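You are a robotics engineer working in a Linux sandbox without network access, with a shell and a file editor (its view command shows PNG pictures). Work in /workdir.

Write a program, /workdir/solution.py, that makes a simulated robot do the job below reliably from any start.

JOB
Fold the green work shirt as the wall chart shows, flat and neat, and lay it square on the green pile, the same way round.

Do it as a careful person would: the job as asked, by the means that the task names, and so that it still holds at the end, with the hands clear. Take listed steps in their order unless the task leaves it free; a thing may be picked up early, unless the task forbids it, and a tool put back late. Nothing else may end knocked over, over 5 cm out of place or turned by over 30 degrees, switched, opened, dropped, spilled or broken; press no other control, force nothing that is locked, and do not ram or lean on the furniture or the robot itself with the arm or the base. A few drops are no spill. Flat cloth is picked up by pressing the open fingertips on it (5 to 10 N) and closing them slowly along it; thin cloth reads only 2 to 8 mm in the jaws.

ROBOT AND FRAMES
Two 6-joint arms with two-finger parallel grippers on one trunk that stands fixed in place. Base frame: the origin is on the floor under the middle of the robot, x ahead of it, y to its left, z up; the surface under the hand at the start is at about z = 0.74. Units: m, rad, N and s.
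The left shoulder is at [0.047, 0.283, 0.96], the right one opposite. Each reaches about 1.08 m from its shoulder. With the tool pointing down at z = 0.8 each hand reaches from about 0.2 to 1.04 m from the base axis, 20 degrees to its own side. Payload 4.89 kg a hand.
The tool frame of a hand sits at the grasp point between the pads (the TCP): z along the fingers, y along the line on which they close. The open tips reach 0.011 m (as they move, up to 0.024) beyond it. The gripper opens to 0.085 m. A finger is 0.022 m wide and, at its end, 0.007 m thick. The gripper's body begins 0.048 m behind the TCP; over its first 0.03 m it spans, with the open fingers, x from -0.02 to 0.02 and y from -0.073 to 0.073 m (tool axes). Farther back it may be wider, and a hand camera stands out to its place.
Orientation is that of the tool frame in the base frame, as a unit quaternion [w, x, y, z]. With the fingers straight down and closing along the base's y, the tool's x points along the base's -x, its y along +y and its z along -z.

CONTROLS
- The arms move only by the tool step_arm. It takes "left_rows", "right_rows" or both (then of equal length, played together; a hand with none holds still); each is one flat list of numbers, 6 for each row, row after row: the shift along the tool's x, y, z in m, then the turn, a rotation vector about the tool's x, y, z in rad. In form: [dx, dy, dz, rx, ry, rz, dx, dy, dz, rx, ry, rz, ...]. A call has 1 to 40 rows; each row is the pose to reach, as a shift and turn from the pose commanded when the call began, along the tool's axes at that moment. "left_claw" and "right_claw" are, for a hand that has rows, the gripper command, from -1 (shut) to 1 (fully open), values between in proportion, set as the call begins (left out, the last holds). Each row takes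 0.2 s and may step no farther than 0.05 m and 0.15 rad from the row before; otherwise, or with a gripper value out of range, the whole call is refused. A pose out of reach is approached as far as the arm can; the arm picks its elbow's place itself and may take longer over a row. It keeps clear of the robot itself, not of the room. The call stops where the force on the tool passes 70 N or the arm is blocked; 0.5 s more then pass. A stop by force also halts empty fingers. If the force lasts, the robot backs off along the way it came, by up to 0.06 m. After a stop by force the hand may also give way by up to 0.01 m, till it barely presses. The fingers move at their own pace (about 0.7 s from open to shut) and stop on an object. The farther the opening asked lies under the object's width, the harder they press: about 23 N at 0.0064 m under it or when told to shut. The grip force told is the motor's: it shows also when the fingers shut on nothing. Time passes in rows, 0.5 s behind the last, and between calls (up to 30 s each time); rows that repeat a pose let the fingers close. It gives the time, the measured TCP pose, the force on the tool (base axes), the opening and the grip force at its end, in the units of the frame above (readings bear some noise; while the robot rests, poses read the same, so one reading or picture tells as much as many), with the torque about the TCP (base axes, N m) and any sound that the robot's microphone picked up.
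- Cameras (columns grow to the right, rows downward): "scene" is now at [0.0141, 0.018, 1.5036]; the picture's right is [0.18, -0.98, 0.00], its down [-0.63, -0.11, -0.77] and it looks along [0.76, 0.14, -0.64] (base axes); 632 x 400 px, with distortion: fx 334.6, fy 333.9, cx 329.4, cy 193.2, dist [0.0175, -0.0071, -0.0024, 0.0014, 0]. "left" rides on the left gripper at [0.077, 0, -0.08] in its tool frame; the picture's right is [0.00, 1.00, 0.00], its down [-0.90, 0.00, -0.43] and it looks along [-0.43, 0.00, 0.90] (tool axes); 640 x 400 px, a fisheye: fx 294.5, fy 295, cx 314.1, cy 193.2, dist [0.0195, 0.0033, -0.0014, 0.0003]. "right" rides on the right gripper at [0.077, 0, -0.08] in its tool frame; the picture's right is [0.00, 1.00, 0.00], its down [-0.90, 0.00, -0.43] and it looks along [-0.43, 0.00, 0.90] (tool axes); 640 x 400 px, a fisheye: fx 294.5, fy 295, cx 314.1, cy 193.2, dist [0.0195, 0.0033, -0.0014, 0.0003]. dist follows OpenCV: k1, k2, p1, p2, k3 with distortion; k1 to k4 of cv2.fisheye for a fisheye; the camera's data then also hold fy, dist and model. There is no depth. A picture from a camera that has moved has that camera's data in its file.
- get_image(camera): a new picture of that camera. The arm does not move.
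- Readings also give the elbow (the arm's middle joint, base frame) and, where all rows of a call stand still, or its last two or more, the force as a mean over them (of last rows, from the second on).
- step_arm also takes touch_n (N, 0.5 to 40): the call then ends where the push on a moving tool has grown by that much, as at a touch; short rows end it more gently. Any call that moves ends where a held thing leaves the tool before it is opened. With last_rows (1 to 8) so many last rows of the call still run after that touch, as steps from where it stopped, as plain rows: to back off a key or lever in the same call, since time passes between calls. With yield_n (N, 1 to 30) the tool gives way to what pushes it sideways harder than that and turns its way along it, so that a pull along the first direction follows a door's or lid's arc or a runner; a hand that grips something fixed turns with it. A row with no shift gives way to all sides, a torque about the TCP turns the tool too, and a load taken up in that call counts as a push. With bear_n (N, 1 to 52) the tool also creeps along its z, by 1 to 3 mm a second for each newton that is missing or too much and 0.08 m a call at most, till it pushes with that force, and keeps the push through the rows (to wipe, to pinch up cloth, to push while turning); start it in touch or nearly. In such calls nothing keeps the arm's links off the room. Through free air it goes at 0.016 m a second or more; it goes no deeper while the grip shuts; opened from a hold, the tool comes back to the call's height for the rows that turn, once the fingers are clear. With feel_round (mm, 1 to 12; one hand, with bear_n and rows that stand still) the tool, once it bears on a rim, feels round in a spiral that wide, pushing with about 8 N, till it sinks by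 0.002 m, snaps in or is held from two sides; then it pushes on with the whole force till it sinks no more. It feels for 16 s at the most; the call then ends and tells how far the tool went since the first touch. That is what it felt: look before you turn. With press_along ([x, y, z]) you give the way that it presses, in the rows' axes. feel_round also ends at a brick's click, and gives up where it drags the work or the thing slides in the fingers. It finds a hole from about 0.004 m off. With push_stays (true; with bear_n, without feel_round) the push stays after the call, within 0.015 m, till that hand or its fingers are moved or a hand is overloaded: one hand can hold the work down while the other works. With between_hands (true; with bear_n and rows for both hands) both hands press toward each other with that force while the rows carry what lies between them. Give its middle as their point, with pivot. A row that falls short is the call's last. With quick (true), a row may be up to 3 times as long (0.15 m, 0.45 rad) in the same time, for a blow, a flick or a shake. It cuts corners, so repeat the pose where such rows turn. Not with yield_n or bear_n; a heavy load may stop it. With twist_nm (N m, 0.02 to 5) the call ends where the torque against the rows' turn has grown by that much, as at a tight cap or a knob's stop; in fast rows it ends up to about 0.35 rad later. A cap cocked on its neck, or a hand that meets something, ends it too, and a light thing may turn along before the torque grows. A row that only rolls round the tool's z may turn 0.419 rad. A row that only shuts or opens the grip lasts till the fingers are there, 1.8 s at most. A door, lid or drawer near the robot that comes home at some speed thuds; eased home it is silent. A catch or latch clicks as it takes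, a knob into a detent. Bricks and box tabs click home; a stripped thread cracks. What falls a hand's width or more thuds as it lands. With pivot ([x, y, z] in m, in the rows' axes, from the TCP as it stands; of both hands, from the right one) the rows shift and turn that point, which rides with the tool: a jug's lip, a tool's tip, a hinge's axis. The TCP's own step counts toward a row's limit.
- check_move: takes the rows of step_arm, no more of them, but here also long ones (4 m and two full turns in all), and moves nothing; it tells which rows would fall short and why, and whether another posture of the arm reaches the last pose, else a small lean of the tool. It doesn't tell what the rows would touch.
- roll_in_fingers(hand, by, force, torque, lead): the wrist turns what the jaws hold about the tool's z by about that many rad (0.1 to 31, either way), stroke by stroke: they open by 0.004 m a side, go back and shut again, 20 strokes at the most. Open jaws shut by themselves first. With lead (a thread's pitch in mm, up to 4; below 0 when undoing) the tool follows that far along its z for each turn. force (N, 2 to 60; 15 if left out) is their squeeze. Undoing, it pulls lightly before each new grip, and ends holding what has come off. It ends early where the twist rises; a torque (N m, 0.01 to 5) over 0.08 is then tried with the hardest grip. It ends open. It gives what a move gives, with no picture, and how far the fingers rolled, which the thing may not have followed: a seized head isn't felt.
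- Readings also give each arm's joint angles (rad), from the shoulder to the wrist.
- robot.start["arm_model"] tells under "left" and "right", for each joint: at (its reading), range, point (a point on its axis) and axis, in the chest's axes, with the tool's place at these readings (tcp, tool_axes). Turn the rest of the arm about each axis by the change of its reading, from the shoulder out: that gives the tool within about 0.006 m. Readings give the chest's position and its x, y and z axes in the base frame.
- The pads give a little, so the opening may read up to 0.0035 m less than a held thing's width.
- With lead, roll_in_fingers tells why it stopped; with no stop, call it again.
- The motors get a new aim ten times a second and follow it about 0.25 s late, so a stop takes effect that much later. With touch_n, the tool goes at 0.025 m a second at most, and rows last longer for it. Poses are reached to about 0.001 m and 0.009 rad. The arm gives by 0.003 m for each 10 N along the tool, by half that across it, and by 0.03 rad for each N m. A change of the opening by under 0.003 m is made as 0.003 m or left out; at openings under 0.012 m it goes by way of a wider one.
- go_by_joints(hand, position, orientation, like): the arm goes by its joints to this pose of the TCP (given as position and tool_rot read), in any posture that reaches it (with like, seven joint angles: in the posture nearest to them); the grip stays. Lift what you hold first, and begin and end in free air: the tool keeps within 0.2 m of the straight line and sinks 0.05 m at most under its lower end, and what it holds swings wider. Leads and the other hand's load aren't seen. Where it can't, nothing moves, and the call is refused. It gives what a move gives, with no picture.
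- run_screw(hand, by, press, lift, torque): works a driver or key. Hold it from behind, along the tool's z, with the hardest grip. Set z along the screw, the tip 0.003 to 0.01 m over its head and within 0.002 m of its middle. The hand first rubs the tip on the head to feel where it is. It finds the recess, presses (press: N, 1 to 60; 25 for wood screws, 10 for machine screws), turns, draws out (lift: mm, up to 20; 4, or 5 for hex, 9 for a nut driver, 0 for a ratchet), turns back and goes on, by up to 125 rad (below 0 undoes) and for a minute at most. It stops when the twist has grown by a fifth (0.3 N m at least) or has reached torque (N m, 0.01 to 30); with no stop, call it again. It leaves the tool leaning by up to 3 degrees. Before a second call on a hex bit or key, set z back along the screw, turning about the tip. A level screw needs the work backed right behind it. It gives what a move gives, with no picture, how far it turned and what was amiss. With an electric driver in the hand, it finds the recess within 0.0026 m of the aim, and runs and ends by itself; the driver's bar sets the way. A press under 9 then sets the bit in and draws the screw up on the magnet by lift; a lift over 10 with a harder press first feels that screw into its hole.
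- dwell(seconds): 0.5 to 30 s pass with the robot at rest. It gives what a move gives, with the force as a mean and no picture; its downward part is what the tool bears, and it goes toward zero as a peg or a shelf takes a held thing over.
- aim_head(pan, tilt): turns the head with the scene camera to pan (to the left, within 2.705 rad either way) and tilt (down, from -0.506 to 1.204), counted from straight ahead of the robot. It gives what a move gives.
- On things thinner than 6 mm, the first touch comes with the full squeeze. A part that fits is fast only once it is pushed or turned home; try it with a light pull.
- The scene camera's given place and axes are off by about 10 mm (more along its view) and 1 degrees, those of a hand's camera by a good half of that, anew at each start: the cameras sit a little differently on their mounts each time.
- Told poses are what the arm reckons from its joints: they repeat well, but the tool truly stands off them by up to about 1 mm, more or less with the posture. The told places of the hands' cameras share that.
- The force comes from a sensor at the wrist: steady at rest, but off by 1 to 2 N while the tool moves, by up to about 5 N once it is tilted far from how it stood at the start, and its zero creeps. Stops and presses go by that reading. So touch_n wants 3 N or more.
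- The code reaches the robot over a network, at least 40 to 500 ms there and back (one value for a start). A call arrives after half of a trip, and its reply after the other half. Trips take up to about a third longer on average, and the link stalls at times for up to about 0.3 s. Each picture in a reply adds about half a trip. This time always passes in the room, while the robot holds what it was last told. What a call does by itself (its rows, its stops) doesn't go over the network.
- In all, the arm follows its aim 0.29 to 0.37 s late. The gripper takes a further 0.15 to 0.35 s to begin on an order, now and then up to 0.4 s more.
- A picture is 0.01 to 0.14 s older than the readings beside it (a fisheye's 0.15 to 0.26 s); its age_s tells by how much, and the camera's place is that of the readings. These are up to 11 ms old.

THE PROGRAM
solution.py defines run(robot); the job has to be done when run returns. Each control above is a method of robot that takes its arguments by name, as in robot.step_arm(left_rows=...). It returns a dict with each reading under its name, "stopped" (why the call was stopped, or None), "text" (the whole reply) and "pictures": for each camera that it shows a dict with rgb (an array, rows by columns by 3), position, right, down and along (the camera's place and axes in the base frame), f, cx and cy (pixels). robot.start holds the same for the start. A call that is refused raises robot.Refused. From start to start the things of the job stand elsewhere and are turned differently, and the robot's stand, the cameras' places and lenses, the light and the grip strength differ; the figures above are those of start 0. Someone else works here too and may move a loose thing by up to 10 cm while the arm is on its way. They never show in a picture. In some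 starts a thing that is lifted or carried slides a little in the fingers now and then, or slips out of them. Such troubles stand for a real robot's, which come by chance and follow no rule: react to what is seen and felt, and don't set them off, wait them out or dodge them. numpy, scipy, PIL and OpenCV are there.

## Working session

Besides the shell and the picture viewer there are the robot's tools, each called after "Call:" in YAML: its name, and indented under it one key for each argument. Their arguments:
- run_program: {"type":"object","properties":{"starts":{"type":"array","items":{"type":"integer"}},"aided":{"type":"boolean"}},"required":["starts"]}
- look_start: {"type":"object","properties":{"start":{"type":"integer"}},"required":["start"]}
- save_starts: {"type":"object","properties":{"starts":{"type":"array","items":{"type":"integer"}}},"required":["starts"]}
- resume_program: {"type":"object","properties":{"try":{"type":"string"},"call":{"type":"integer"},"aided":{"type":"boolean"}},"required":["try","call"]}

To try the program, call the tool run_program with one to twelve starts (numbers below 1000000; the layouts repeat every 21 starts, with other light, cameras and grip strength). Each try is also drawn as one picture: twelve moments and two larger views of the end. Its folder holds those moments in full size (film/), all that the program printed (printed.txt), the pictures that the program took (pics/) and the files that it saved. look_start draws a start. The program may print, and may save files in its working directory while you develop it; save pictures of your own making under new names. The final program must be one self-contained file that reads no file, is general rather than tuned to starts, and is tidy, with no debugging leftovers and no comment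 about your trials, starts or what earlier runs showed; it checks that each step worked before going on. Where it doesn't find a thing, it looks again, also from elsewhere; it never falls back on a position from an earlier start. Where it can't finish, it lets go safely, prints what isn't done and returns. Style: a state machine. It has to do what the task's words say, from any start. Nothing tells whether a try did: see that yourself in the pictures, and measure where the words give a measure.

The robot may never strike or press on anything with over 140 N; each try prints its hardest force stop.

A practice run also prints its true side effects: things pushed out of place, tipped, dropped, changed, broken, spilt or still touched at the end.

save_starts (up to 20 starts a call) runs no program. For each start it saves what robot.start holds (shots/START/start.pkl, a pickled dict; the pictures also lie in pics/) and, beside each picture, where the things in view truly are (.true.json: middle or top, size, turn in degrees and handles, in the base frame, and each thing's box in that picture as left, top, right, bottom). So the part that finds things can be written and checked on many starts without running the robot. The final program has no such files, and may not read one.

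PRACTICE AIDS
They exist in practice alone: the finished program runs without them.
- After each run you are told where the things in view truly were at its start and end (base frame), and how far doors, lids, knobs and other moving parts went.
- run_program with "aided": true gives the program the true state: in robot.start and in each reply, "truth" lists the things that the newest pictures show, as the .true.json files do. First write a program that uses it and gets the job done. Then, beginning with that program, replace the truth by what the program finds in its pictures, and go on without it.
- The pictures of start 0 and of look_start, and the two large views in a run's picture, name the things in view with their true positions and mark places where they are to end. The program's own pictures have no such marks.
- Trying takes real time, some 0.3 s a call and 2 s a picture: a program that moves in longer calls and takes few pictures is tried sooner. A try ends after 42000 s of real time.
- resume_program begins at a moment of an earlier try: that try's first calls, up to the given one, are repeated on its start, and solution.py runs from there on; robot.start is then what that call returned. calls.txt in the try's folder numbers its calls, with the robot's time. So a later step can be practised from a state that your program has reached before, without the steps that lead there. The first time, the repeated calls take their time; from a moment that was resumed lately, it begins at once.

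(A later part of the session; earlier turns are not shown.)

```bash
cd /workdir && sed -n 800,1180p solution.py
```

```text
        way = [spots[0].shifted(0, 0, 2 * PAT_RISE)]
        for aim in spots:
            over = aim.shifted(0, 0, PAT_RISE)
            self.move(as_stops({hand: [*way, over, over, aim]}), 0.3, opening=PINCH_OPENING)
            self.press([hand], PAT_FORCE)
            way = [over, over]
        self.lift(hand, 2 * PAT_RISE)

    def plan_stroke(self, *steps):
        """How both hands smooth the cloth as they let go: each step is a shift and the share of their lean left."""
        self.strokes = dict.fromkeys(HANDS, steps)

    def let_go(self, hands, then=()):
        """Open these hands, make the planned stroke or else draw back, lift them and go on to further stops."""
        self.shut.difference_update(hands)
        self.half_turns.update(dict.fromkeys(hands, 0.0))
        stops = as_stops({hand: [Aim(self.position[hand] + shift, self.yaw[hand], self.lean[hand] * share)
                                 for shift, share in self.strokes.pop(hand, [(-0.03 * self.frame(hand)[:, 2], 1.0)])]
                          for hand in hands})
        line = self.place(LEFT) - self.place(RIGHT)
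        apart = unit(line) * np.clip(0.16 - norm(line) / 2, 0.0, 0.08)
        self.move([*stops, {hand: aim.shifted(*(SIDE[hand] * apart), 0.09) for hand, aim in stops[-1].items()}, *then],
                  wait=3, rest=2 * bool(then), opening=PINCH_OPENING)

    def tension(self):
        """The pull between the hands (N) and their distance."""
        line = self.position[LEFT] - self.position[RIGHT]
        forces = vec(*self.state['right_wrist_force']) - self.state['left_wrist_force']
        return float(forces @ unit(line)) / 2, norm(line)

    def stretch(self, most):
        """Part the hands till the cloth between them is taut; gives the distance at which it barely is."""
        for _ in range(3):
            pull, distance = self.tension()
            if pull > 2.0 or distance > most - 0.004:
                break
            way = unit(self.position[LEFT] - self.position[RIGHT])
            steps = np.linspace(0, (most - distance) / 2, 6)[1:]
            self.play({hand: [(self.position[hand] + SIDE[hand] * step * way, self.yaw[hand], self.lean[hand])
                              for step in steps] for hand in HANDS}, touch_n=3.0)
        pull, distance = self.tension()
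        return distance - max(pull - 1.2, 0.0) / CLOTH_STIFFNESS


# ---------------------------------------------------------------- ways of the hands

QUARTER = np.pi / 2
CORNER_INSET, EDGE_INSET, SIDE_INSET = 0.021, 0.018, 0.028
LAY_SPEED = 0.25
NEAREST_X, LEFTMOST_HEM = 0.3, 0.35

# Where a hand looks from, as (shift, height); the later ones are for a second look.
VIEWPOINTS = (((0.0, 0.0), 0.42), ((-0.05, 0.04), 0.48), ((0.06, -0.03), 0.45))

# The sides: how much more the first is folded in at the hem than at the shoulder, the width aimed at, and the
# length that the second fold's bend takes up at each hand.
FIRST_RISE, STRIP_WIDTH, SIDE_LOSS = 0.052, 0.265, {LEFT: 0.005, RIGHT: 0.035}

# The hem: how high it is lifted, how far that draws the shirt along, how far it is carried over, and by how much
# the hands part to keep it taut.
HEM_LIFT, HEM_DRAWS, HEM_TRAVEL, HEM_SPREAD = 0.27, 0.11, 0.52, 0.023

# Laying the packet on the pile: where its fold lands along the pile, and the hands' way as (distance before its
# end, height, lean).
FOLD_LANDS = -0.178
TURN_PATH = ((0.345, 0.326, 0.0), (0.275, 0.28, 0.0), (0.183, 0.22, 0.1), (0.097, 0.15, 0.3), (0.035, 0.08, 0.55),
             (0.0, 0.036, 0.7))

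# Drawing the collar out: the slack between print and neck that it takes up, and its longest stroke.
COLLAR_SLACK, LONGEST_DRAW = 0.016, 0.036

# Where each side of the shirt is patted flat, as (along, aside) from the pile's middle.
PATS = ((-0.03, 0.11), (-0.095, 0.118), (-0.12, 0.09), (0.035, 0.09), (0.09, 0.1))


def vantage(hand, target, yaw=0.0, height=0.42):
    """An aim from which the hand's camera has a place in the middle of its clear field."""
    base, front = arm_base(hand)[:2], heading(yaw)
    place = base + unit(target - base) * np.clip(span(hand, target), 0.4, 0.76)
    ahead, aside = np.arctan(vec((target - place) @ front + 0.077, (target - place) @ left_of(front)) / (height + 0.1))
    return Aim(above(place, height), yaw, (ahead - 0.21) * front + aside / 2 * left_of(front))


class Hold:
    """Both hands on one edge of the cloth, the left one higher by rise. Its angle points from right to left."""

    def __init__(self, room, width, left_twist, right_twist, rise=0.0):
        self.room, self.width, self.twist = room, width, {LEFT: left_twist, RIGHT: right_twist}
        self.rise = {LEFT: rise, RIGHT: 0.0}

    def at(self, middle, height, angle=QUARTER, lean=(0.0, 0.0)):
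        half = np.sqrt(self.width ** 2 - self.rise[LEFT] ** 2) / 2 * heading(angle)
        places = {hand: middle + SIDE[hand] * half for hand in HANDS}
        return {hand: Aim(above(place, max(height + self.rise[hand], self.room.ground(place) + 0.022)),
                          angle + self.twist[hand], lean) for hand, place in places.items()}

    def lay(self, end, way, length, angle=QUARTER, floor=0.0, lean=0.0, drag=0.04, height=0.022):
        """Stops that lay a hanging sheet out along a way, trailing its lower edge by drag before it stays."""
        flat = length + 0.022 - height
        return [self.at(end - (flat + drag) * way, floor + length + 0.03, angle),
                self.at(end - (flat - 0.05) * way, floor + length - 0.03, angle),
                self.at(end - 0.4 * flat * way, floor + height + 0.44 * flat, angle),
                self.at(end - 0.05 * way, floor + height + 0.04, angle, -0.7 * lean * way),
                self.at(end, floor + height, angle, -lean * way)]


def fold_arc(room, grip, way, travel, top, end_height, lean):
    """Aims that carry a pinched edge over a fold, a given distance along a way."""
    aims = []
    for share in np.linspace(0, 1, 7)[1:]:
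        place = grip.position[:2] + way * travel / 2 * (1 - np.cos(np.pi * share))
        height = max(room.ground(place) + end_height, top * travel * np.sin(np.pi * share))
        aims.append(Aim(above(place, height), grip.yaw, -lean * way * share ** 1.5))
    return aims


# ---------------------------------------------------------------- the job

MOST_FAILURES, MOST_TIME = 6, 600


class Job:
    """The state machine. Each state is a method that returns the next one, or None when all is done."""

    def __init__(self, robot):
        self.robot, self.room, self.eyes = robot, Room(), Eyes(robot)
        self.arms = Arms(robot, self.room)
        self.shirt_at, self.packet, self.fold_to_shoulders = None, None, None
        self.pile_home, self.pile_top = None, None
        self.keeper, self.slides, self.failures = LEFT, 0, 0
        self.done, self.after_return, self.has_looked, self.viewpoint = False, None, False, 0

    def run(self, state):
        while state:
            self.has_looked = False
            try:
                state, self.viewpoint = state(), 0
            except (Trouble, Unlike, self.robot.Refused) as problem:
                print(f'{state.__name__}: {problem}')
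                if isinstance(problem, Unlike) and self.has_looked and self.viewpoint + 1 < len(VIEWPOINTS):
                    self.viewpoint += 1
                else:
                    self.failures, self.viewpoint = self.failures + 1, 0
                    state = self.recovery(state, problem)
        print('Done: the shirt lies folded on the pile.' if self.done else 'Not done: folding the shirt onto the pile.')
        if self.pile_is_away():
            print('Not done: putting the pile back in its place.')

    # -- helpers

    def spot(self, point, inward, inset, height=0.003, near=0.0):
        """A pinch at an inset from a tip or an edge, closing across the way into the cloth; deeper after a miss."""
        return Aim(above(point + (inset + 0.005 * self.arms.misses) * inward, height),
                   near + wrap(angle_of(inward) - near), level=True)

    def hanging(self, top, kind):
        """The depths under a point at which the head's camera sees a kind of surface, one for each small patch."""
        view, window = self.eyes.view('scene'), cells((-0.12, 0.1), (0.12, top[2] - TABLE), 0.005)
        points = (top + np.dstack([0 * window[..., 0], window * [1, -1]])).astype('f4')
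        return window[opened(cv2.remap(view.kinds, *view.pixels(points), cv2.INTER_NEAREST) == kind, 1), 1]

    def look(self, targets, inward=0.0):
        """Views of a place by each of these hands, turned inward by an angle; they first let go of what they hold."""
        self.has_looked, (shift, height) = True, VIEWPOINTS[self.viewpoint]
        stop = {hand: vantage(hand, target + shift, -SIDE[hand] * inward, height) for hand, target in targets.items()}
        if any(hand in self.arms.shut or self.arms.height(hand) < 0.15 for hand in stop):
            self.arms.let_go(list(stop), [stop])
        else:
            self.arms.half_turns.update(dict.fromkeys(stop, 0.0))
            self.arms.move([stop], rest=2, opening=PINCH_OPENING)
        return [self.eyes.view(hand) for hand in stop]

    def inspect(self):
        """The shirt's shape where it was last known to lie, seen by both hands."""
        views = self.look({hand: self.shirt_at + [0.0, 0.17 * SIDE[hand]] for hand in HANDS}, QUARTER)
        shape = Shape(views, self.room)
        self.shirt_at = shape.middle
        return shape

    def middle_of_strip(self):
        room = self.room
        return vec(max(room.front + 0.3, 0.55), np.clip(-0.06, room.right() + 0.17, room.left - 0.3))

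    def hem_hold(self, width=0.42):
        return Hold(self.room, width, -0.75 * np.pi, -0.25 * np.pi)

    # -- states

    def survey(self):
        """Calibrate the hand cameras and find the table, the pile and the shirt."""
        room, views = self.room, [self.eyes.first[hand] for hand in HANDS]
        for aside in (0.0, -0.08, 0.08):
            for stop in ({LEFT: Aim((0.46, 0.24 + aside, 1.16), 0.0, (-0.22, 0.0)),
                          RIGHT: Aim((0.52, -0.3 + aside, 1.18), 0.0, (-0.05, -0.1))},
                         {LEFT: Aim((0.6, 0.2 + aside, 1.12), -1.5),
                          RIGHT: Aim((0.6, -0.26 + aside, 1.12), 1.5, (0.0, -0.15))}):
                self.arms.move([stop], rest=3)
                views += [self.eyes.view(hand) for hand in HANDS]
            if calibrate(views, self.eyes.mounts) and find_room(views, room):
                room.pile = find_pile(views, cells((room.front, room.wall), (room.back, 0.3)))
            if room.pile:
                break
        else:
            raise Unlike('the pile is not in sight')
        find_clutter(views, room)
        self.shirt_at = Shape(views, room).middle
        self.robot.aim_head(pan=angle_of(self.middle_of_strip()), tilt=0.62)
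        return self.take_heap

    def doubled_hold(self):
        """The hold in which the shirt hangs doubled, and the stop at which it is stretched."""
        hold = Hold(self.room, 0.5, -1.1 * np.pi, 0.0)
        return hold, hold.at(vec(max(self.room.front + 0.18, 0.46), self.middle_of_strip()[1] + 0.03), 0.54)

    def take_heap(self):
        """The right hand takes the chest by its print, and the left hand the hem corner farthest from it."""
        shape = self.inspect()
        gear = shape.find_print(0.025)
        expect(gear is not None, 'the print does not show')
        tip, inward = shape.tip(lambda points: np.linalg.norm(points - gear.middle, axis=1), 0.03)
        away = unit(gear.middle - tip)
        rim = shape.tip(lambda points: points @ away)[0] - gear.middle
        chest = gear.middle + (rim / 2 if norm(rim) < 0.08 else 0.0)
        hang = self.doubled_hold()[1]
        corner = self.spot(tip - 0.008 * left_of(inward), heading(angle_of(inward) - 0.1), 0.015, 0.004, near=-1.0)
        self.arms.pinch({LEFT: corner, RIGHT: self.spot(chest, -away, 0.0, 0.012, near=2.0)},
                        [hang, {**hang, LEFT: self.hem_hold().at(self.middle_of_strip(), 0.7)[LEFT]}], 0.036)
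        return self.lay_half_folded

    def lay_doubled(self, least):
        """Stretch the shirt between the hands and lay it down, what hangs lowest nearest to the robot."""
        arms, room, (hold, hang) = self.arms, self.room, self.doubled_hold()
        low = min(arms.height(hand) for hand in HANDS)
        arms.move([{hand: arms.here(hand).shifted(0, 0, max(low + 0.15 - arms.height(hand), 0)) for hand in HANDS},
                   hang], 0.4, rest=2)
        hold.width = arms.stretch(0.82) - 0.005
        expect(hold.width > least, 'the hands do not hold the right places')
        y, height = (min(room.left - 0.09, 0.25), 0.022) if hold.width < 0.635 else (room.left + 0.03, 0.18)
        x = min(max(room.front + 0.08, 0.36) + 0.49 - height, farthest_x(LEFT, y, 1.0))
        arms.move(hold.lay(vec(x, y - hold.width / 2), vec(1.0, 0.0), 0.43, height=height), LAY_SPEED)

    def lay_half_folded(self):
        """Stretched from a hem corner to the chest or the collar, the shirt hangs with its other hem corner lowest."""
        self.lay_doubled(0.52)
        return self.take_second_corner

    def take_second_corner(self):
        arms, held = self.arms, self.arms.place(LEFT)
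        shape = Shape(self.look({RIGHT: held + [arms.height(LEFT) - 0.32, -0.25]}), self.room)
        tip, inward = shape.tip(lambda points: points @ heading(0.9 * np.pi))
        expect(0.35 < norm(tip - held) + arms.height(LEFT) < 0.56, 'the second hem corner has not come out')
        arms.pinch({RIGHT: self.spot(tip, inward, CORNER_INSET)}, [self.hem_hold().at(self.middle_of_strip(), 0.7)])
        return self.hang_by_hem

    def hang_by_hem(self):
        """Hung by both hem corners the shirt falls open; it is then laid chest up, hem toward the robot."""
        arms, hold, middle = self.arms, self.hem_hold(), self.middle_of_strip()
        line = arms.place(LEFT) - arms.place(RIGHT)
        between = (arms.place(LEFT) + arms.place(RIGHT)) / 2
        hold.width = min(hold.width, norm(line))
        lifted = hold.at((between + middle) / 2, 0.45, QUARTER + wrap(angle_of(line) - QUARTER) / 2)
        hold.width = 0.41
        arms.move([{hand: arms.here(hand).shifted(0, 0, 0.15) for hand in HANDS}, lifted, hold.at(middle, 0.76)],
                  0.4, rest=2)
        hold.width = arms.stretch(0.53)
        expect(0.4 < hold.width < 0.497, 'the hands do not hold the two hem corners')
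        hold.width -= 0.005
        pale = self.hanging((arms.position[LEFT] + arms.position[RIGHT]) / 2, PALE)
        if (abs(pale - PRINT_AT - 0.02) < 0.1).sum() > 64:
            return self.swap_hands
        stops = hold.lay(vec(NEAREST_X, middle[1]), vec(-1.0, 0.0), COLLAR_AT, drag=0.06, height=0.14)
        arms.move(stops[:1], 0.35)
        arms.move(stops[1:], LAY_SPEED)
        return self.take_shoulder

    def side_hold(self, width=0.58):
        """The hold by a hem corner and its shoulder, and where the hands' middle ends laying the shirt."""
        end = vec(max(self.room.front + 0.08, 0.39), min(self.room.left - 0.04, LEFTMOST_HEM) - width / 2)
        return Hold(self.room, width, -np.pi, 0.0, FIRST_RISE), end

    def take_shoulder(self):
        """The right hand moves from its corner to where the first side fold meets the shoulder."""
        arms, hem = self.arms, self.arms.place(LEFT)
        shape = Shape(self.look({RIGHT: hem + [0.46, -0.2]}), self.room)
        gear = shape.find_print(CLOTH_HEIGHT)
        expect(gear is not None, 'the chest does not show')
        up = heading(0.0 if gear.spin is None else gear.angle_near(0.0))
        left = left_of(up)
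        collar = shape.tip(lambda points: points @ (up + 0.15 * left) - ((points - gear.middle) @ left < 0.0))[0]
        rim = shape.outline[shape.free & ((shape.outline - collar) @ left > 0.02)]
        rim = rim[abs(np.linalg.norm(rim - collar, axis=1) - COLLAR_TO_FOLD) < 0.003]
        expect(len(rim) and norm(collar - gear.middle - (COLLAR_AT - PRINT_AT) * up - 0.07 * left) < 0.06,
               'the shoulder does not lie open')
        grip = self.spot(rim[np.argmax(rim @ up)], -up, EDGE_INSET, near=np.pi)
        hold, end = self.side_hold()
        stops = hold.lay(end, vec(-1.0, 0.0), 0.5)
        arms.pinch({RIGHT: grip}, [stops[0], stops[-1]])
        return self.lay_face_down

    def lay_face_down(self):
        """Hung by hem corner and shoulder, the shirt is laid chest down, and that side is folded in."""
        arms, (hold, end) = self.arms, self.side_hold()
        line = arms.place(LEFT) - arms.place(RIGHT)
        between, angle = (arms.place(LEFT) + arms.place(RIGHT)) / 2, np.pi + wrap(angle_of(line) - np.pi)
        hold.width = min(norm(line), 0.57)
        goal = vec(self.middle_of_strip()[0] + 0.08, end[1] - 0.01)
        arms.move([hold.at(between + (goal - between) * share, height, angle + (QUARTER - angle) * share)
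                   for share, height in ((0.0, 0.12), (0.25, 0.38), (0.6, 0.54), (1.0, 0.56))], 0.4, rest=2)
        hold, end = self.side_hold(arms.stretch(0.71) - 0.01)
        expect(0.57 < hold.width < 0.68, 'the hands do not hold hem corner and shoulder')
        across = vec(1.0, 0.0)
        stops = hold.lay(end, -across, 0.5, drag=0.02)
        first, shoulder, corner = stops[0][LEFT], stops[-1][RIGHT], stops[-1][LEFT]
        carry = FIRST_RISE + 0.01 + max(first.position[0] - farthest_x(LEFT, first.position[1], 1.0), 0.0)
        for aim in (stop[LEFT] for stop in stops):
            aim.position[0] = min(aim.position[0], farthest_x(LEFT, aim.position[1], 1.0))
        stops += [{RIGHT: shoulder,
                   LEFT: Aim(above(corner.position[:2] + share * carry * across, height), corner.yaw, -lean * across)}
                  for share, height, lean in ((0.65, 0.03 + 0.35 * carry, 0.4), (1.0, 0.022, 0.6))]
        arms.move(stops[:1], 0.35)
        arms.move(stops[1:], LAY_SPEED)
        self.shirt_at = end + [0.2, -0.02]
        return self.smooth_first_side

    def measure_from_hem(self, shape):
        """For a shirt with its hem to the left: the near hem corner and the ways to the collar and across."""
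        corner = shape.tip(lambda points: points @ vec(-1.0, 1.0))[0]
        point, up = shape.edge(corner, vec(0.0, -1.0), vec(-1.0, 0.0), 0.05, 0.5)
        across = left_of(up)
        hem = shape.profile(point, across, -up, 0.03, 0.25)
        expect(len(hem) >= 6, 'the hem is not in sight')
        return point - up * np.median(hem[:, 1]), up, across

    def smooth_first_side(self):
        """The left hand moves from the corner to the fold. Lifted by the fold, side and sleeve fall smooth."""
        arms, shoulder = self.arms, self.arms.place(RIGHT)
        shape = Shape(self.look({LEFT: self.shirt_at + [-0.05, 0.2]}, QUARTER), self.room)
        origin, up, across = self.measure_from_hem(shape)
        expect(0.275 < (shape.tip(lambda points: points @ (across - up))[0] - origin) @ across < 0.41,
               'the first side is not folded in')
        grip = self.spot(origin + 0.016 * up, across, 0.015, 0.0045).turned(-QUARTER)
        hem = grip.position[:2]
        end = vec(min(hem[0], shoulder[0]) - 0.02, (hem[1] + shoulder[1]) / 2)
        stops = Hold(self.room, norm(hem - shoulder), -np.pi, 0.0).lay(end, vec(-1.0, 0.0), 0.24, lean=0.5, drag=0.025)
        arms.pinch({LEFT: grip}, [stops[0], stops[-1]])
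        arms.move([{hand: arms.here(hand).shifted(0.03, 0, 0.05) for hand in HANDS}, *stops], LAY_SPEED)
        arms.plan_stroke((vec(-0.05, 0.0, 0.0), 1.0))
        return self.fold_second_side

    def fold_second_side(self):
        """The far hem corner and the far sleeve are carried over toward the robot."""
        shape = self.inspect()
        origin, up, across = self.measure_from_hem(shape)
        corner = shape.tip(lambda points: points @ (across - up))[0]
        sleeve = shape.tip(lambda points: points @ (across + 0.25 * up))
        gear = shape.find_print(CLOTH_HEIGHT)
        expect(0.305 < (corner - origin) @ across < 0.41 and 0.41 < (sleeve[0] - origin) @ across < 0.56
               and (gear is None or gear.spin is None), 'the shirt does not lie face down with one side in')
        grips = {LEFT: self.spot(corner + 0.014 * up, -across, 0.02, near=-np.pi).turned(QUARTER),
                 RIGHT: self.spot(*sleeve, 0.024, near=np.pi).turned(-QUARTER)}
        flaps = {hand: (grip.position[:2] - origin) @ across - STRIP_WIDTH for hand, grip in grips.items()}
        stops = as_stops({hand: fold_arc(self.room, grip, -across, 2 * flaps[hand] - SIDE_LOSS[hand], 0.38, 0.024, 0.6)
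                          for hand, grip in grips.items()})
        self.arms.pinch(grips, stops[2::3])
        self.arms.move(stops, LAY_SPEED)
        self.arms.plan_stroke((np.r_[-0.05 * across, 0.0], 1.0))
        self.shirt_at = origin + up * COLLAR_AT / 2 + across * STRIP_WIDTH / 2
        return self.fold_hem_up

    def hem_path(self, grips, up, drag):
        """Stops that carry the hem over. Lifting it first draws the whole shirt a given distance toward its hem."""
        paths = {}
        for hand, grip in grips.items():
            apart = (grip.position - grips[OTHER[hand]].position)[:2]
            taut = grip.shifted(*(unit(apart) * HEM_SPREAD / 2), 0)
            drawn = taut.shifted(*(-drag * up), 0)
            paths[hand] = [taut.shifted(0, 0, 0.015), Aim(drawn.position + [*(HEM_DRAWS * up), HEM_LIFT], grip.yaw),
                           *fold_arc(self.room, drawn, up, HEM_TRAVEL - apart @ up, 0.46, 0.032, 0.75)[2:]]
        return as_stops(paths)

    def fold_hem_up(self):
```

```bash
cd /workdir && sed -n 1180,1540p solution.py
```

```text
    def fold_hem_up(self):
        """Both hem corners are carried over to the shoulders, as far from the pile as the arms allow."""
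        arms, shape = self.arms, self.inspect()
        origin, up, across = self.measure_from_hem(shape)
        widths = shape.profile(origin, up, across, 0.03, 0.45)[:, 1]
        expect(len(widths) >= 20 and np.percentile(abs(widths - STRIP_WIDTH), 90) < 0.035,
               'the sides are not folded to width')
        up = unit(up + shape.edge(origin, up, across, 0.03, 0.5)[1])
        across = left_of(up)
        corners = [self.spot(shape.tip(lambda points: points @ (sign * across - up))[0] - sign * SIDE_INSET * across,
                             up, 0.0225, 0.005).turned(QUARTER) for sign in (-1, 1)]
        hem = origin + across * STRIP_WIDTH / 2
        self.packet = Box(hem + up * (COLLAR_AT - FOLDED_LENGTH / 2), angle_of(up), FOLDED_LENGTH, STRIP_WIDTH)
        wanted = max(self.lack_of_room(), 1.15 * (span(LEFT, hem + HEM_TRAVEL * up) - 0.98), HEM_DRAWS)
        plans = []
        for grips in (dict(zip(HANDS, corners)), dict(zip(HANDS, corners[::-1]))):
            for drag in np.arange(wanted, 0.06, -0.025):
                stops = self.hem_path(grips, up, drag)
                plans.append((arms.choose_half_turns([grips, stops[1], stops[-1]])[0] - 4 * drag, grips, stops, drag))
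        _, grips, stops, drag = min(plans, key=lambda plan: plan[0])
        arms.pinch(grips, [stops[1], stops[-1]], 0.055)
        arms.move(stops, LAY_SPEED)
        arms.plan_stroke((np.r_[0.045 * up, -0.011], 0.3), (np.r_[0.07 * up, -0.003], 0.0))
        self.shirt_at = self.packet.at(-drag, 0.0)
        return self.measure_packet

    def find_pile_again(self, views):
        """The pile may have been moved; keep the newer sight of it if it is a clear one."""
        pile = self.room.pile
        gear = find_print(views, cells(pile.middle - 0.22, pile.middle + 0.22), pile.gear.height)
        if gear and gear.spin is not None:
            self.room.pile = pile.following(gear)

    def measure_packet(self):
        """Find the packet by its folded edge and its sides, and see whether both hands can lay it on the pile."""
        room = self.room
        views = self.look({LEFT: self.shirt_at + [0.0, 0.12],
                           RIGHT: (self.shirt_at + [0.0, -0.25] + room.pile.middle) / 2}, QUARTER)
        self.find_pile_again(views)
        shape = Shape(views, room)
        corner = shape.tip(lambda points: points @ vec(-1.0, 1.0))[0]
        point, across = shape.edge(corner, vec(1.0, 0.0), vec(0.0, 1.0), 0.03, 0.24)
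        up = -left_of(across)
        waist, width = shape.section(point, up, 0.02, 0.14)
        expect(abs(width - FOLDED_WIDTH) < 0.035, 'the packet is not of the right width')
        self.shirt_at = waist + up * (FOLDED_LENGTH / 2 - 0.08)
        self.packet = Box(self.shirt_at, angle_of(up), FOLDED_LENGTH, width)
        if self.lack_of_room() > 0.025:
            return self.make_room
        if norm(self.shift_into_reach()) > 0.025:
            return self.fetch_pile
        chest, chest_width = shape.section(point, up, 0.23, 0.305)
        up, width = unit(chest - waist), min(width, chest_width)
        packet = self.packet = Box(waist + up * (FOLDED_LENGTH / 2 - 0.08), angle_of(up), FOLDED_LENGTH, width)
        rims = [shape.profile(packet.at(-FOLDED_LENGTH / 2, sign * (width / 2 - SIDE_INSET)), packet.across, up,
                              -0.01, 0.011)[:, 1] for sign in (-1, 1)]
        expect(all(len(rim) and 0.31 < np.median(rim) < 0.38 for rim in rims), 'the shoulders do not lie flat')
        self.fold_to_shoulders = np.mean([np.median(rim) for rim in rims])
        return self.turn_over

    def shift_into_reach(self):
        """How far the pile must be slid, sideways and then toward the robot, for the left hand to reach over it."""
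        room, pile = self.room, self.room.pile
        place, steps = pile.at(pile.length / 2, pile.width / 2 - 0.03), np.arange(0.0, 0.5, 0.005)
        shift = vec(0.0, 0.0)
        for way, most in ((pile.across, room.left - 0.43 - room.right()),
                          (-pile.along, pile.middle[0] - pile.length / 2 - max(room.front - 0.09, 0.345))):
            if span(LEFT, place + shift) > 1.02:
                needed = next((step for step in steps if span(LEFT, place + shift + step * way) < 0.98), most)
                shift += max(min(needed, most), 0.0) * way
        return shift

    def lack_of_room(self):
        """How far the packet must go to the left to lie clear of the pile, once that is within reach."""
        pile_edge = self.room.right() + self.shift_into_reach()[1]
        corners = self.packet.corners()[:, 1]
        return min(pile_edge + 0.05 - corners.min(), self.room.left - 0.035 - corners.max())

    def folded_edge(self, inset):
        """Pinches across the packet's folded edge, at an inset from its sides, and the hold that they make."""
        packet = self.packet
        grips = {hand: self.spot(packet.at(-packet.length / 2, -SIDE[hand] * (packet.width / 2 - inset)), packet.along,
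                                 0.012, 0.01, near=-QUARTER).turned(SIDE[hand] * QUARTER) for hand in HANDS}
        return grips, Hold(self.room, packet.width - 2 * inset, -np.pi, -2 * np.pi)

    def make_room(self):
        """The packet is drawn to the left by its folded edge."""
        packet, (grips, hold) = self.packet, self.folded_edge(0.04)
        start, lack = packet.at(0.012 - packet.length / 2, 0.0), self.lack_of_room()
        stops = [hold.at(start, 0.03, packet.angle + 3 * QUARTER),
                 hold.at(start + [0.0, lack - 0.015], 0.024, np.pi, (0.0, -0.5))]
        self.arms.pinch(grips, stops[1:])
        self.arms.move(stops, 0.2)
        self.arms.plan_stroke((vec(0.0, 0.04, 0.008), 1.0))
        self.shirt_at = packet.middle + [0.0, lack]
        return self.measure_packet

    def slide_pile(self, shift, lean):
        """The right hand's open fingers push the pile square to one side, as far as the shift goes that way."""
        arms, pile, home = self.arms, self.room.pile, self.pile_home
        expect(self.slides < 8, 'the pile does not go where it is pushed')
        self.slides += 1
        way, size = max(((sign * way, size) for way, size in ((home.along, home.length), (home.across, home.width))
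                         for sign in (-1, 1)), key=lambda side: side[0] @ shift)
        touch, travel = pile.middle - (size / 2 + FINGER_WIDTH / 2) * way, float(way @ shift)
        low = 0.011 - TIP_TRAVEL - lean * FINGER_WIDTH / 2

        def at(distance, height=low):
            return {RIGHT: Aim(above(touch + distance * way, height), angle_of(way), lean * way, level=True)}
        arms.move([self.aside(LEFT)])
        _, short, arms.half_turns = arms.choose_half_turns([at(-0.02), at(travel)])
        expect(short < 0.02, 'the side of the pile is out of reach')
        arms.move([at(0.0, 0.16), at(-0.02, 0.07), at(-0.02)], 0.35, opening=FULL_OPENING)
        self.room.pile = pile.following(Print(pile.gear.middle + travel * way, pile.gear.height, pile.gear.spin))
        arms.move([at(distance) for distance in np.linspace(0, travel, 2 + int(travel / 0.06))], 0.1)
        arms.move([at(travel - 0.02, 0.004), at(travel - 0.03, 0.16)], 0.25, opening=FULL_OPENING)

    def fetch_pile(self):
        self.pile_home = self.pile_home or self.room.pile
        self.slide_pile(self.shift_into_reach(), 0.0)
        return self.measure_packet

    def turn_over(self):
        """Lifted by shoulders and hem together, the packet is laid on the pile chest up, its fold first."""
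        arms, pile, packet = self.arms, self.room.pile, self.packet
        bite = np.clip(2 * self.fold_to_shoulders - COLLAR_AT + 0.041, 0.06, 0.09)
        opening, hanging = min(bite + 0.002, FULL_OPENING), self.fold_to_shoulders - bite
        start, half = packet.at(hanging + opening / 2 - packet.length / 2, 0.0), packet.width / 2 - SIDE_INSET
        grips = {hand: Aim(above(start - SIDE[hand] * half * packet.across, 0.005), packet.angle + QUARTER,
                           -0.1 * packet.along, level=True) for hand in HANDS}
        hold, angle = Hold(self.room, 2 * half + 0.005, -np.pi, -np.pi), packet.angle + 3 * QUARTER
        self.pile_top = pile.gear.height
        down = [hold.at(pile.at(FOLD_LANDS + hanging - back, 0.0), self.pile_top + height, pile.angle + QUARTER,
                        -lean * pile.along) for back, height, lean in TURN_PATH]
        over = start - 0.26 * packet.along
        lift = [hold.at(start - 0.03 * packet.along, 0.12, angle), hold.at(over, 0.39, angle),
                hold.at((over + pile.at(-0.18, 0.0)) / 2, 0.4, (angle + pile.angle + QUARTER) / 2), down[0]]
        arms.pinch(grips, [lift[1], down[0], down[-1]], opening, thinnest=0.004)
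        arms.move(lift, 0.3, rest=2)
        arms.move(down[1:], 0.2)
        arms.plan_stroke((np.r_[(bite + 0.006) * pile.along, -0.012], 0.0))
        return self.draw_collar

    def print_on_pile(self):
        """The print of the shirt that lies on the pile, and the views of it."""
        pile, views = self.room.pile, self.look_at_pile()
        gear = find_print(views, cells(pile.middle - 0.3, pile.middle + 0.3), self.pile_top + 0.02)
        expect(gear and gear.spin is not None, 'the chest does not lie flat on top')
        return gear, views

    def draw_collar(self):
        """Set on the neck, the fingertips slide it over the pile's collar, which gives the shirt its full length."""
        arms, pile, (gear, _) = self.arms, self.room.pile, self.print_on_pile()
        along = heading(gear.angle_near(pile.angle))
        neck = gear.middle + PRINT_TO_NECK * along
        goal = pile.gear.middle + (PRINT_TO_NECK + COLLAR_SLACK) * pile.along
        shift = np.clip(pile.local(goal) - pile.local(neck), [0.0, -0.02], [LONGEST_DRAW, 0.02])
        if shift[0] > 0.008:
            spot = Aim(above(neck - EDGE_INSET * along, self.pile_top + 0.008), pile.angle, level=True)
            arms.set_down({RIGHT: spot}, opening=0.07)
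            arms.press([RIGHT], 5.0, 6, pile.at(*shift) - pile.middle)
            arms.lift(RIGHT, 0.12)
        return self.check

    def look_at_pile(self):
        middle = self.room.pile.middle
        return self.look({LEFT: middle + [-0.05, 0.3], RIGHT: middle})

    def square_print(self):
        """The shirt's print. It must lie flat and in its place on top of the pile, and no cloth may hang out."""
        pile, (gear, views) = self.room.pile, self.print_on_pile()
        grid = cells(pile.middle - 0.3, pile.middle + 0.3)
        on_table = (grid[..., 0] > self.room.front + 0.025) & (grid[..., 1] > self.room.wall + 0.025)
        plans = plans_around(Box(pile.middle, pile.angle, pile.length, pile.width, gear), views, grid, 0.03)
        out = opened((plans == GREEN).any(0) & ~(plans == BARE).any(0), 2) & on_table
        off = pile.local(gear.middle) - [PRINT_OFF_MIDDLE, 0.0]
        expect(abs(off).max() < 0.04 and out.sum() * CELL ** 2 < 0.0015, 'the shirt does not lie square on the pile')
        return gear

    def check(self):
        """From here on the shirt is the top of the pile."""
        self.room.pile.gear = self.square_print()
        self.done, self.after_return = True, self.smooth_chest
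        return self.return_pile

    def pile_is_away(self):
        return self.pile_home is not None and norm(self.pile_home.middle - self.room.pile.middle) > 0.018

    def return_pile(self):
        """If the pile has been slid, it goes back to its place."""
        if not self.pile_is_away():
            return self.after_return
        self.slide_pile(self.pile_home.middle - self.room.pile.middle, 0.25)
        self.find_pile_again(self.look_at_pile())
        return self.return_pile

    def smooth_chest(self):
        """The shirt is springy where its sides lie doubled, so it is patted flat there."""
        pile = self.room.pile
        self.arms.move([self.aside(LEFT)])
        self.arms.pat(RIGHT, [Aim(above(pile.at(along, side * aside), self.pile_top + 0.013), pile.angle + QUARTER,
                                  level=True) for side in (1, -1) for along, aside in PATS])
        return self.look_over

    def look_over(self):
        self.done = False
        self.square_print()
        self.done = True

    # -- when something goes wrong

    def recovery(self, state, problem):
        """The state to go on with after a problem."""
        arms, held = self.arms, [hand for hand in HANDS if self.arms.holds(hand)]
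        arms.strokes.clear()
        if state == self.survey or self.failures > MOST_FAILURES + 2:
            return None
        if self.failures > MOST_FAILURES or state == self.clear_up:
            return self.give_up
        if state in (self.make_room, self.fetch_pile, self.turn_over):
            state = self.measure_packet
        if state == self.draw_collar:
            state = self.check
        if state == self.smooth_chest:
            return self.look_over
        if isinstance(problem, Missed) and arms.misses <= 2:
            return state
        if not isinstance(problem, Unlike) and not arms.shut and state in (
                self.fold_second_side, self.fold_hem_up, self.measure_packet, self.check, self.return_pile,
                self.look_over):
            return state
        arms.misses = 0
        if state in (self.return_pile, self.look_over):
            return None
        if arms.state['time'] > MOST_TIME:
            return self.give_up
        if state == self.check or self.pile_is_away():
            self.after_return = self.take_packet if state == self.check else self.take_any
            return self.clear_up
        if not held or state in (self.take_heap, self.take_any, self.take_second_corner):
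            self.shirt_at = self.middle_of_strip()
            return self.take_any
        if RIGHT in held and state in (self.hang_by_hem, self.swap_hands, self.fold_hem_up):
            return self.hand_over
        if state != self.lay_diagonal or self.keeper not in held:
            self.keeper = held[0]
        return self.take_tail

    def aside(self, hand):
        """A stop that takes a hand out of the other's way."""
        return {hand: Aim(above((0.5, self.middle_of_strip()[1] + 0.42 * SIDE[hand]), 0.42), -SIDE[hand] * QUARTER)}

    def hang_from(self, hand):
        """The other hand lets go, and the shirt is hung from this one alone."""
        arms = self.arms
        arms.let_go([OTHER[hand]], [self.aside(OTHER[hand])])
        lifted = arms.here(hand).shifted(0, 0, max(0.3 - arms.height(hand), 0))
        arms.move([{hand: lifted}, self.hung(hand)], 0.4, rest=2)

    def hung(self, hand):
        return {hand: Aim(above(self.middle_of_strip() + [0.0, 0.04 * SIDE[hand]], 0.82), -SIDE[hand] * QUARTER)}

    def put_down(self, hand):
        """Lay the shirt down in the free strip, the held point at its near left."""
        self.hang_from(hand)
        middle = self.shirt_at = self.middle_of_strip()
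        way = (((0.15, -0.02), 0.75), ((0.1, 0.0), 0.3), ((-0.18, 0.1), 0.03))
        self.arms.move([{hand: Aim(above(middle + shift, height), -SIDE[hand] * QUARTER)} for shift, height in way],
                       LAY_SPEED)

    def hand_over(self):
        """The right hand lays its hem corner down for the left hand to take."""
        self.put_down(RIGHT)
        return self.take_any

    def take_any(self):
        """Begin afresh: the left hand takes the shirt by the tip that points its way."""
        shape, nearest = self.inspect(), max(self.room.front + 0.015, 0.25)
        tip, inward = shape.tip(lambda points: points @ heading(0.87 * np.pi) - (points[:, 0] < nearest), 0.03)
        self.arms.move([self.aside(RIGHT)])
        self.arms.pinch({LEFT: self.spot(tip, inward, CORNER_INSET, 0.005, near=-1.0)},
                        [self.hung(LEFT), {LEFT: self.hem_hold().at(self.middle_of_strip(), 0.7)[LEFT]}])
        self.keeper = LEFT
        return self.take_tail

    def take_packet(self):
        """Begin afresh with a badly folded shirt that lies on or next to the pile."""
        pile = self.room.pile
        chest = self.spot(pile.at(0.04, 0.03), vec(0.0, 1.0), 0.0, pile.gear.height + 0.012)
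        self.arms.move([self.aside(LEFT)])
        self.arms.pinch({RIGHT: chest}, [self.hung(RIGHT)])
        self.keeper = RIGHT
        return self.take_tail

    def take_tail(self):
        """What hangs lowest from one hand is a hem corner or a sleeve: it is trailed out on the table."""
        arms, hand = self.arms, self.keeper
        expect(arms.state['time'] < MOST_TIME, 'the shirt does not come open')
        self.hang_from(hand)
        length = self.hanging(arms.position[hand], GREEN).max(initial=0.4)
        start = vec(max(self.room.front + 0.04, 0.36), self.middle_of_strip()[1] - 0.04 * SIDE[hand])
        end = start + [0.34, 0.17 * SIDE[hand]]
        arms.move([{hand: Aim(above(start, min(length + 0.03, 0.8)), -SIDE[hand] * QUARTER)}], 0.35)
        arms.move([{hand: Aim(above(end, length - 0.27), -SIDE[hand] * QUARTER)}], LAY_SPEED)
        return self.pinch_tail

    def pinch_tail(self):
        """The free hand takes the tail. After two rounds the hands hold a hem corner and the opposite sleeve."""
        arms, hand, kept = self.arms, OTHER[self.keeper], self.arms.place(self.keeper)
        way = unit(vec(-2.0, SIDE[hand]))
        tip, inward = Shape(self.look({hand: kept + 0.33 * way}), self.room).tip(lambda points: points @ way)
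        long = arms.height(self.keeper) > 0.39
        arms.pinch({hand: self.spot(tip, inward, CORNER_INSET, 0.004, near=-SIDE[hand])},
                   [self.doubled_hold()[1] if long else self.hung(hand)])
        self.keeper = hand
        return self.lay_diagonal if long else self.take_tail

    def lay_diagonal(self):
        self.lay_doubled(0.68)
        return self.take_collar

    def take_collar(self):
        """With the diagonal laid down, the tip on the near right is the collar, if the left hand has the hem."""
        arms = self.arms
        shape = Shape(self.look({RIGHT: arms.place(LEFT) + [-0.22, -0.5]}), self.room)
        tip, inward = shape.tip(lambda points: points @ heading(-0.886 * np.pi))
        arms.pinch({RIGHT: self.spot(tip, inward, CORNER_INSET, 0.004, near=1.0)}, [self.doubled_hold()[1]])
        return self.lay_half_folded

    def swap_hands(self):
        """The chest faces the robot: the hem is laid down lengthwise, so that the hands can change corners."""
        hold, middle = self.hem_hold(), self.middle_of_strip()
        self.shirt_at = middle = vec(max(self.room.front + 0.29, 0.56), middle[1])
        self.arms.move([hold.at(middle + [0.0, -0.05], 0.7, 0.0)], 0.3)
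        self.arms.move([hold.at(middle + [0.0, -0.07], 0.24, 0.0), hold.at(middle + [0.0, 0.15], 0.03, 0.0)], LAY_SPEED)
        return self.take_hem

    def take_hem(self):
        shape = self.inspect()
        self.arms.pinch({hand: self.spot(*shape.tip(lambda points: points @ vec(-0.6 * SIDE[hand], 1.0)), CORNER_INSET,
                                         near=-1.0 if hand == LEFT else 4.0) for hand in HANDS},
                        [self.hem_hold().at(self.middle_of_strip(), 0.7)])
        return self.hang_by_hem

    def clear_up(self):
        """Set down what is held and take the hands away."""
        for hand in HANDS:
            if self.arms.holds(hand) and self.arms.height(hand) > 0.1:
                self.put_down(hand)
                break
        self.arms.let_go(HANDS)
        return self.return_pile

    def give_up(self):
        self.after_return = None
        return self.clear_up


def run(robot):
    job = Job(robot)
    job.run(job.survey)
```

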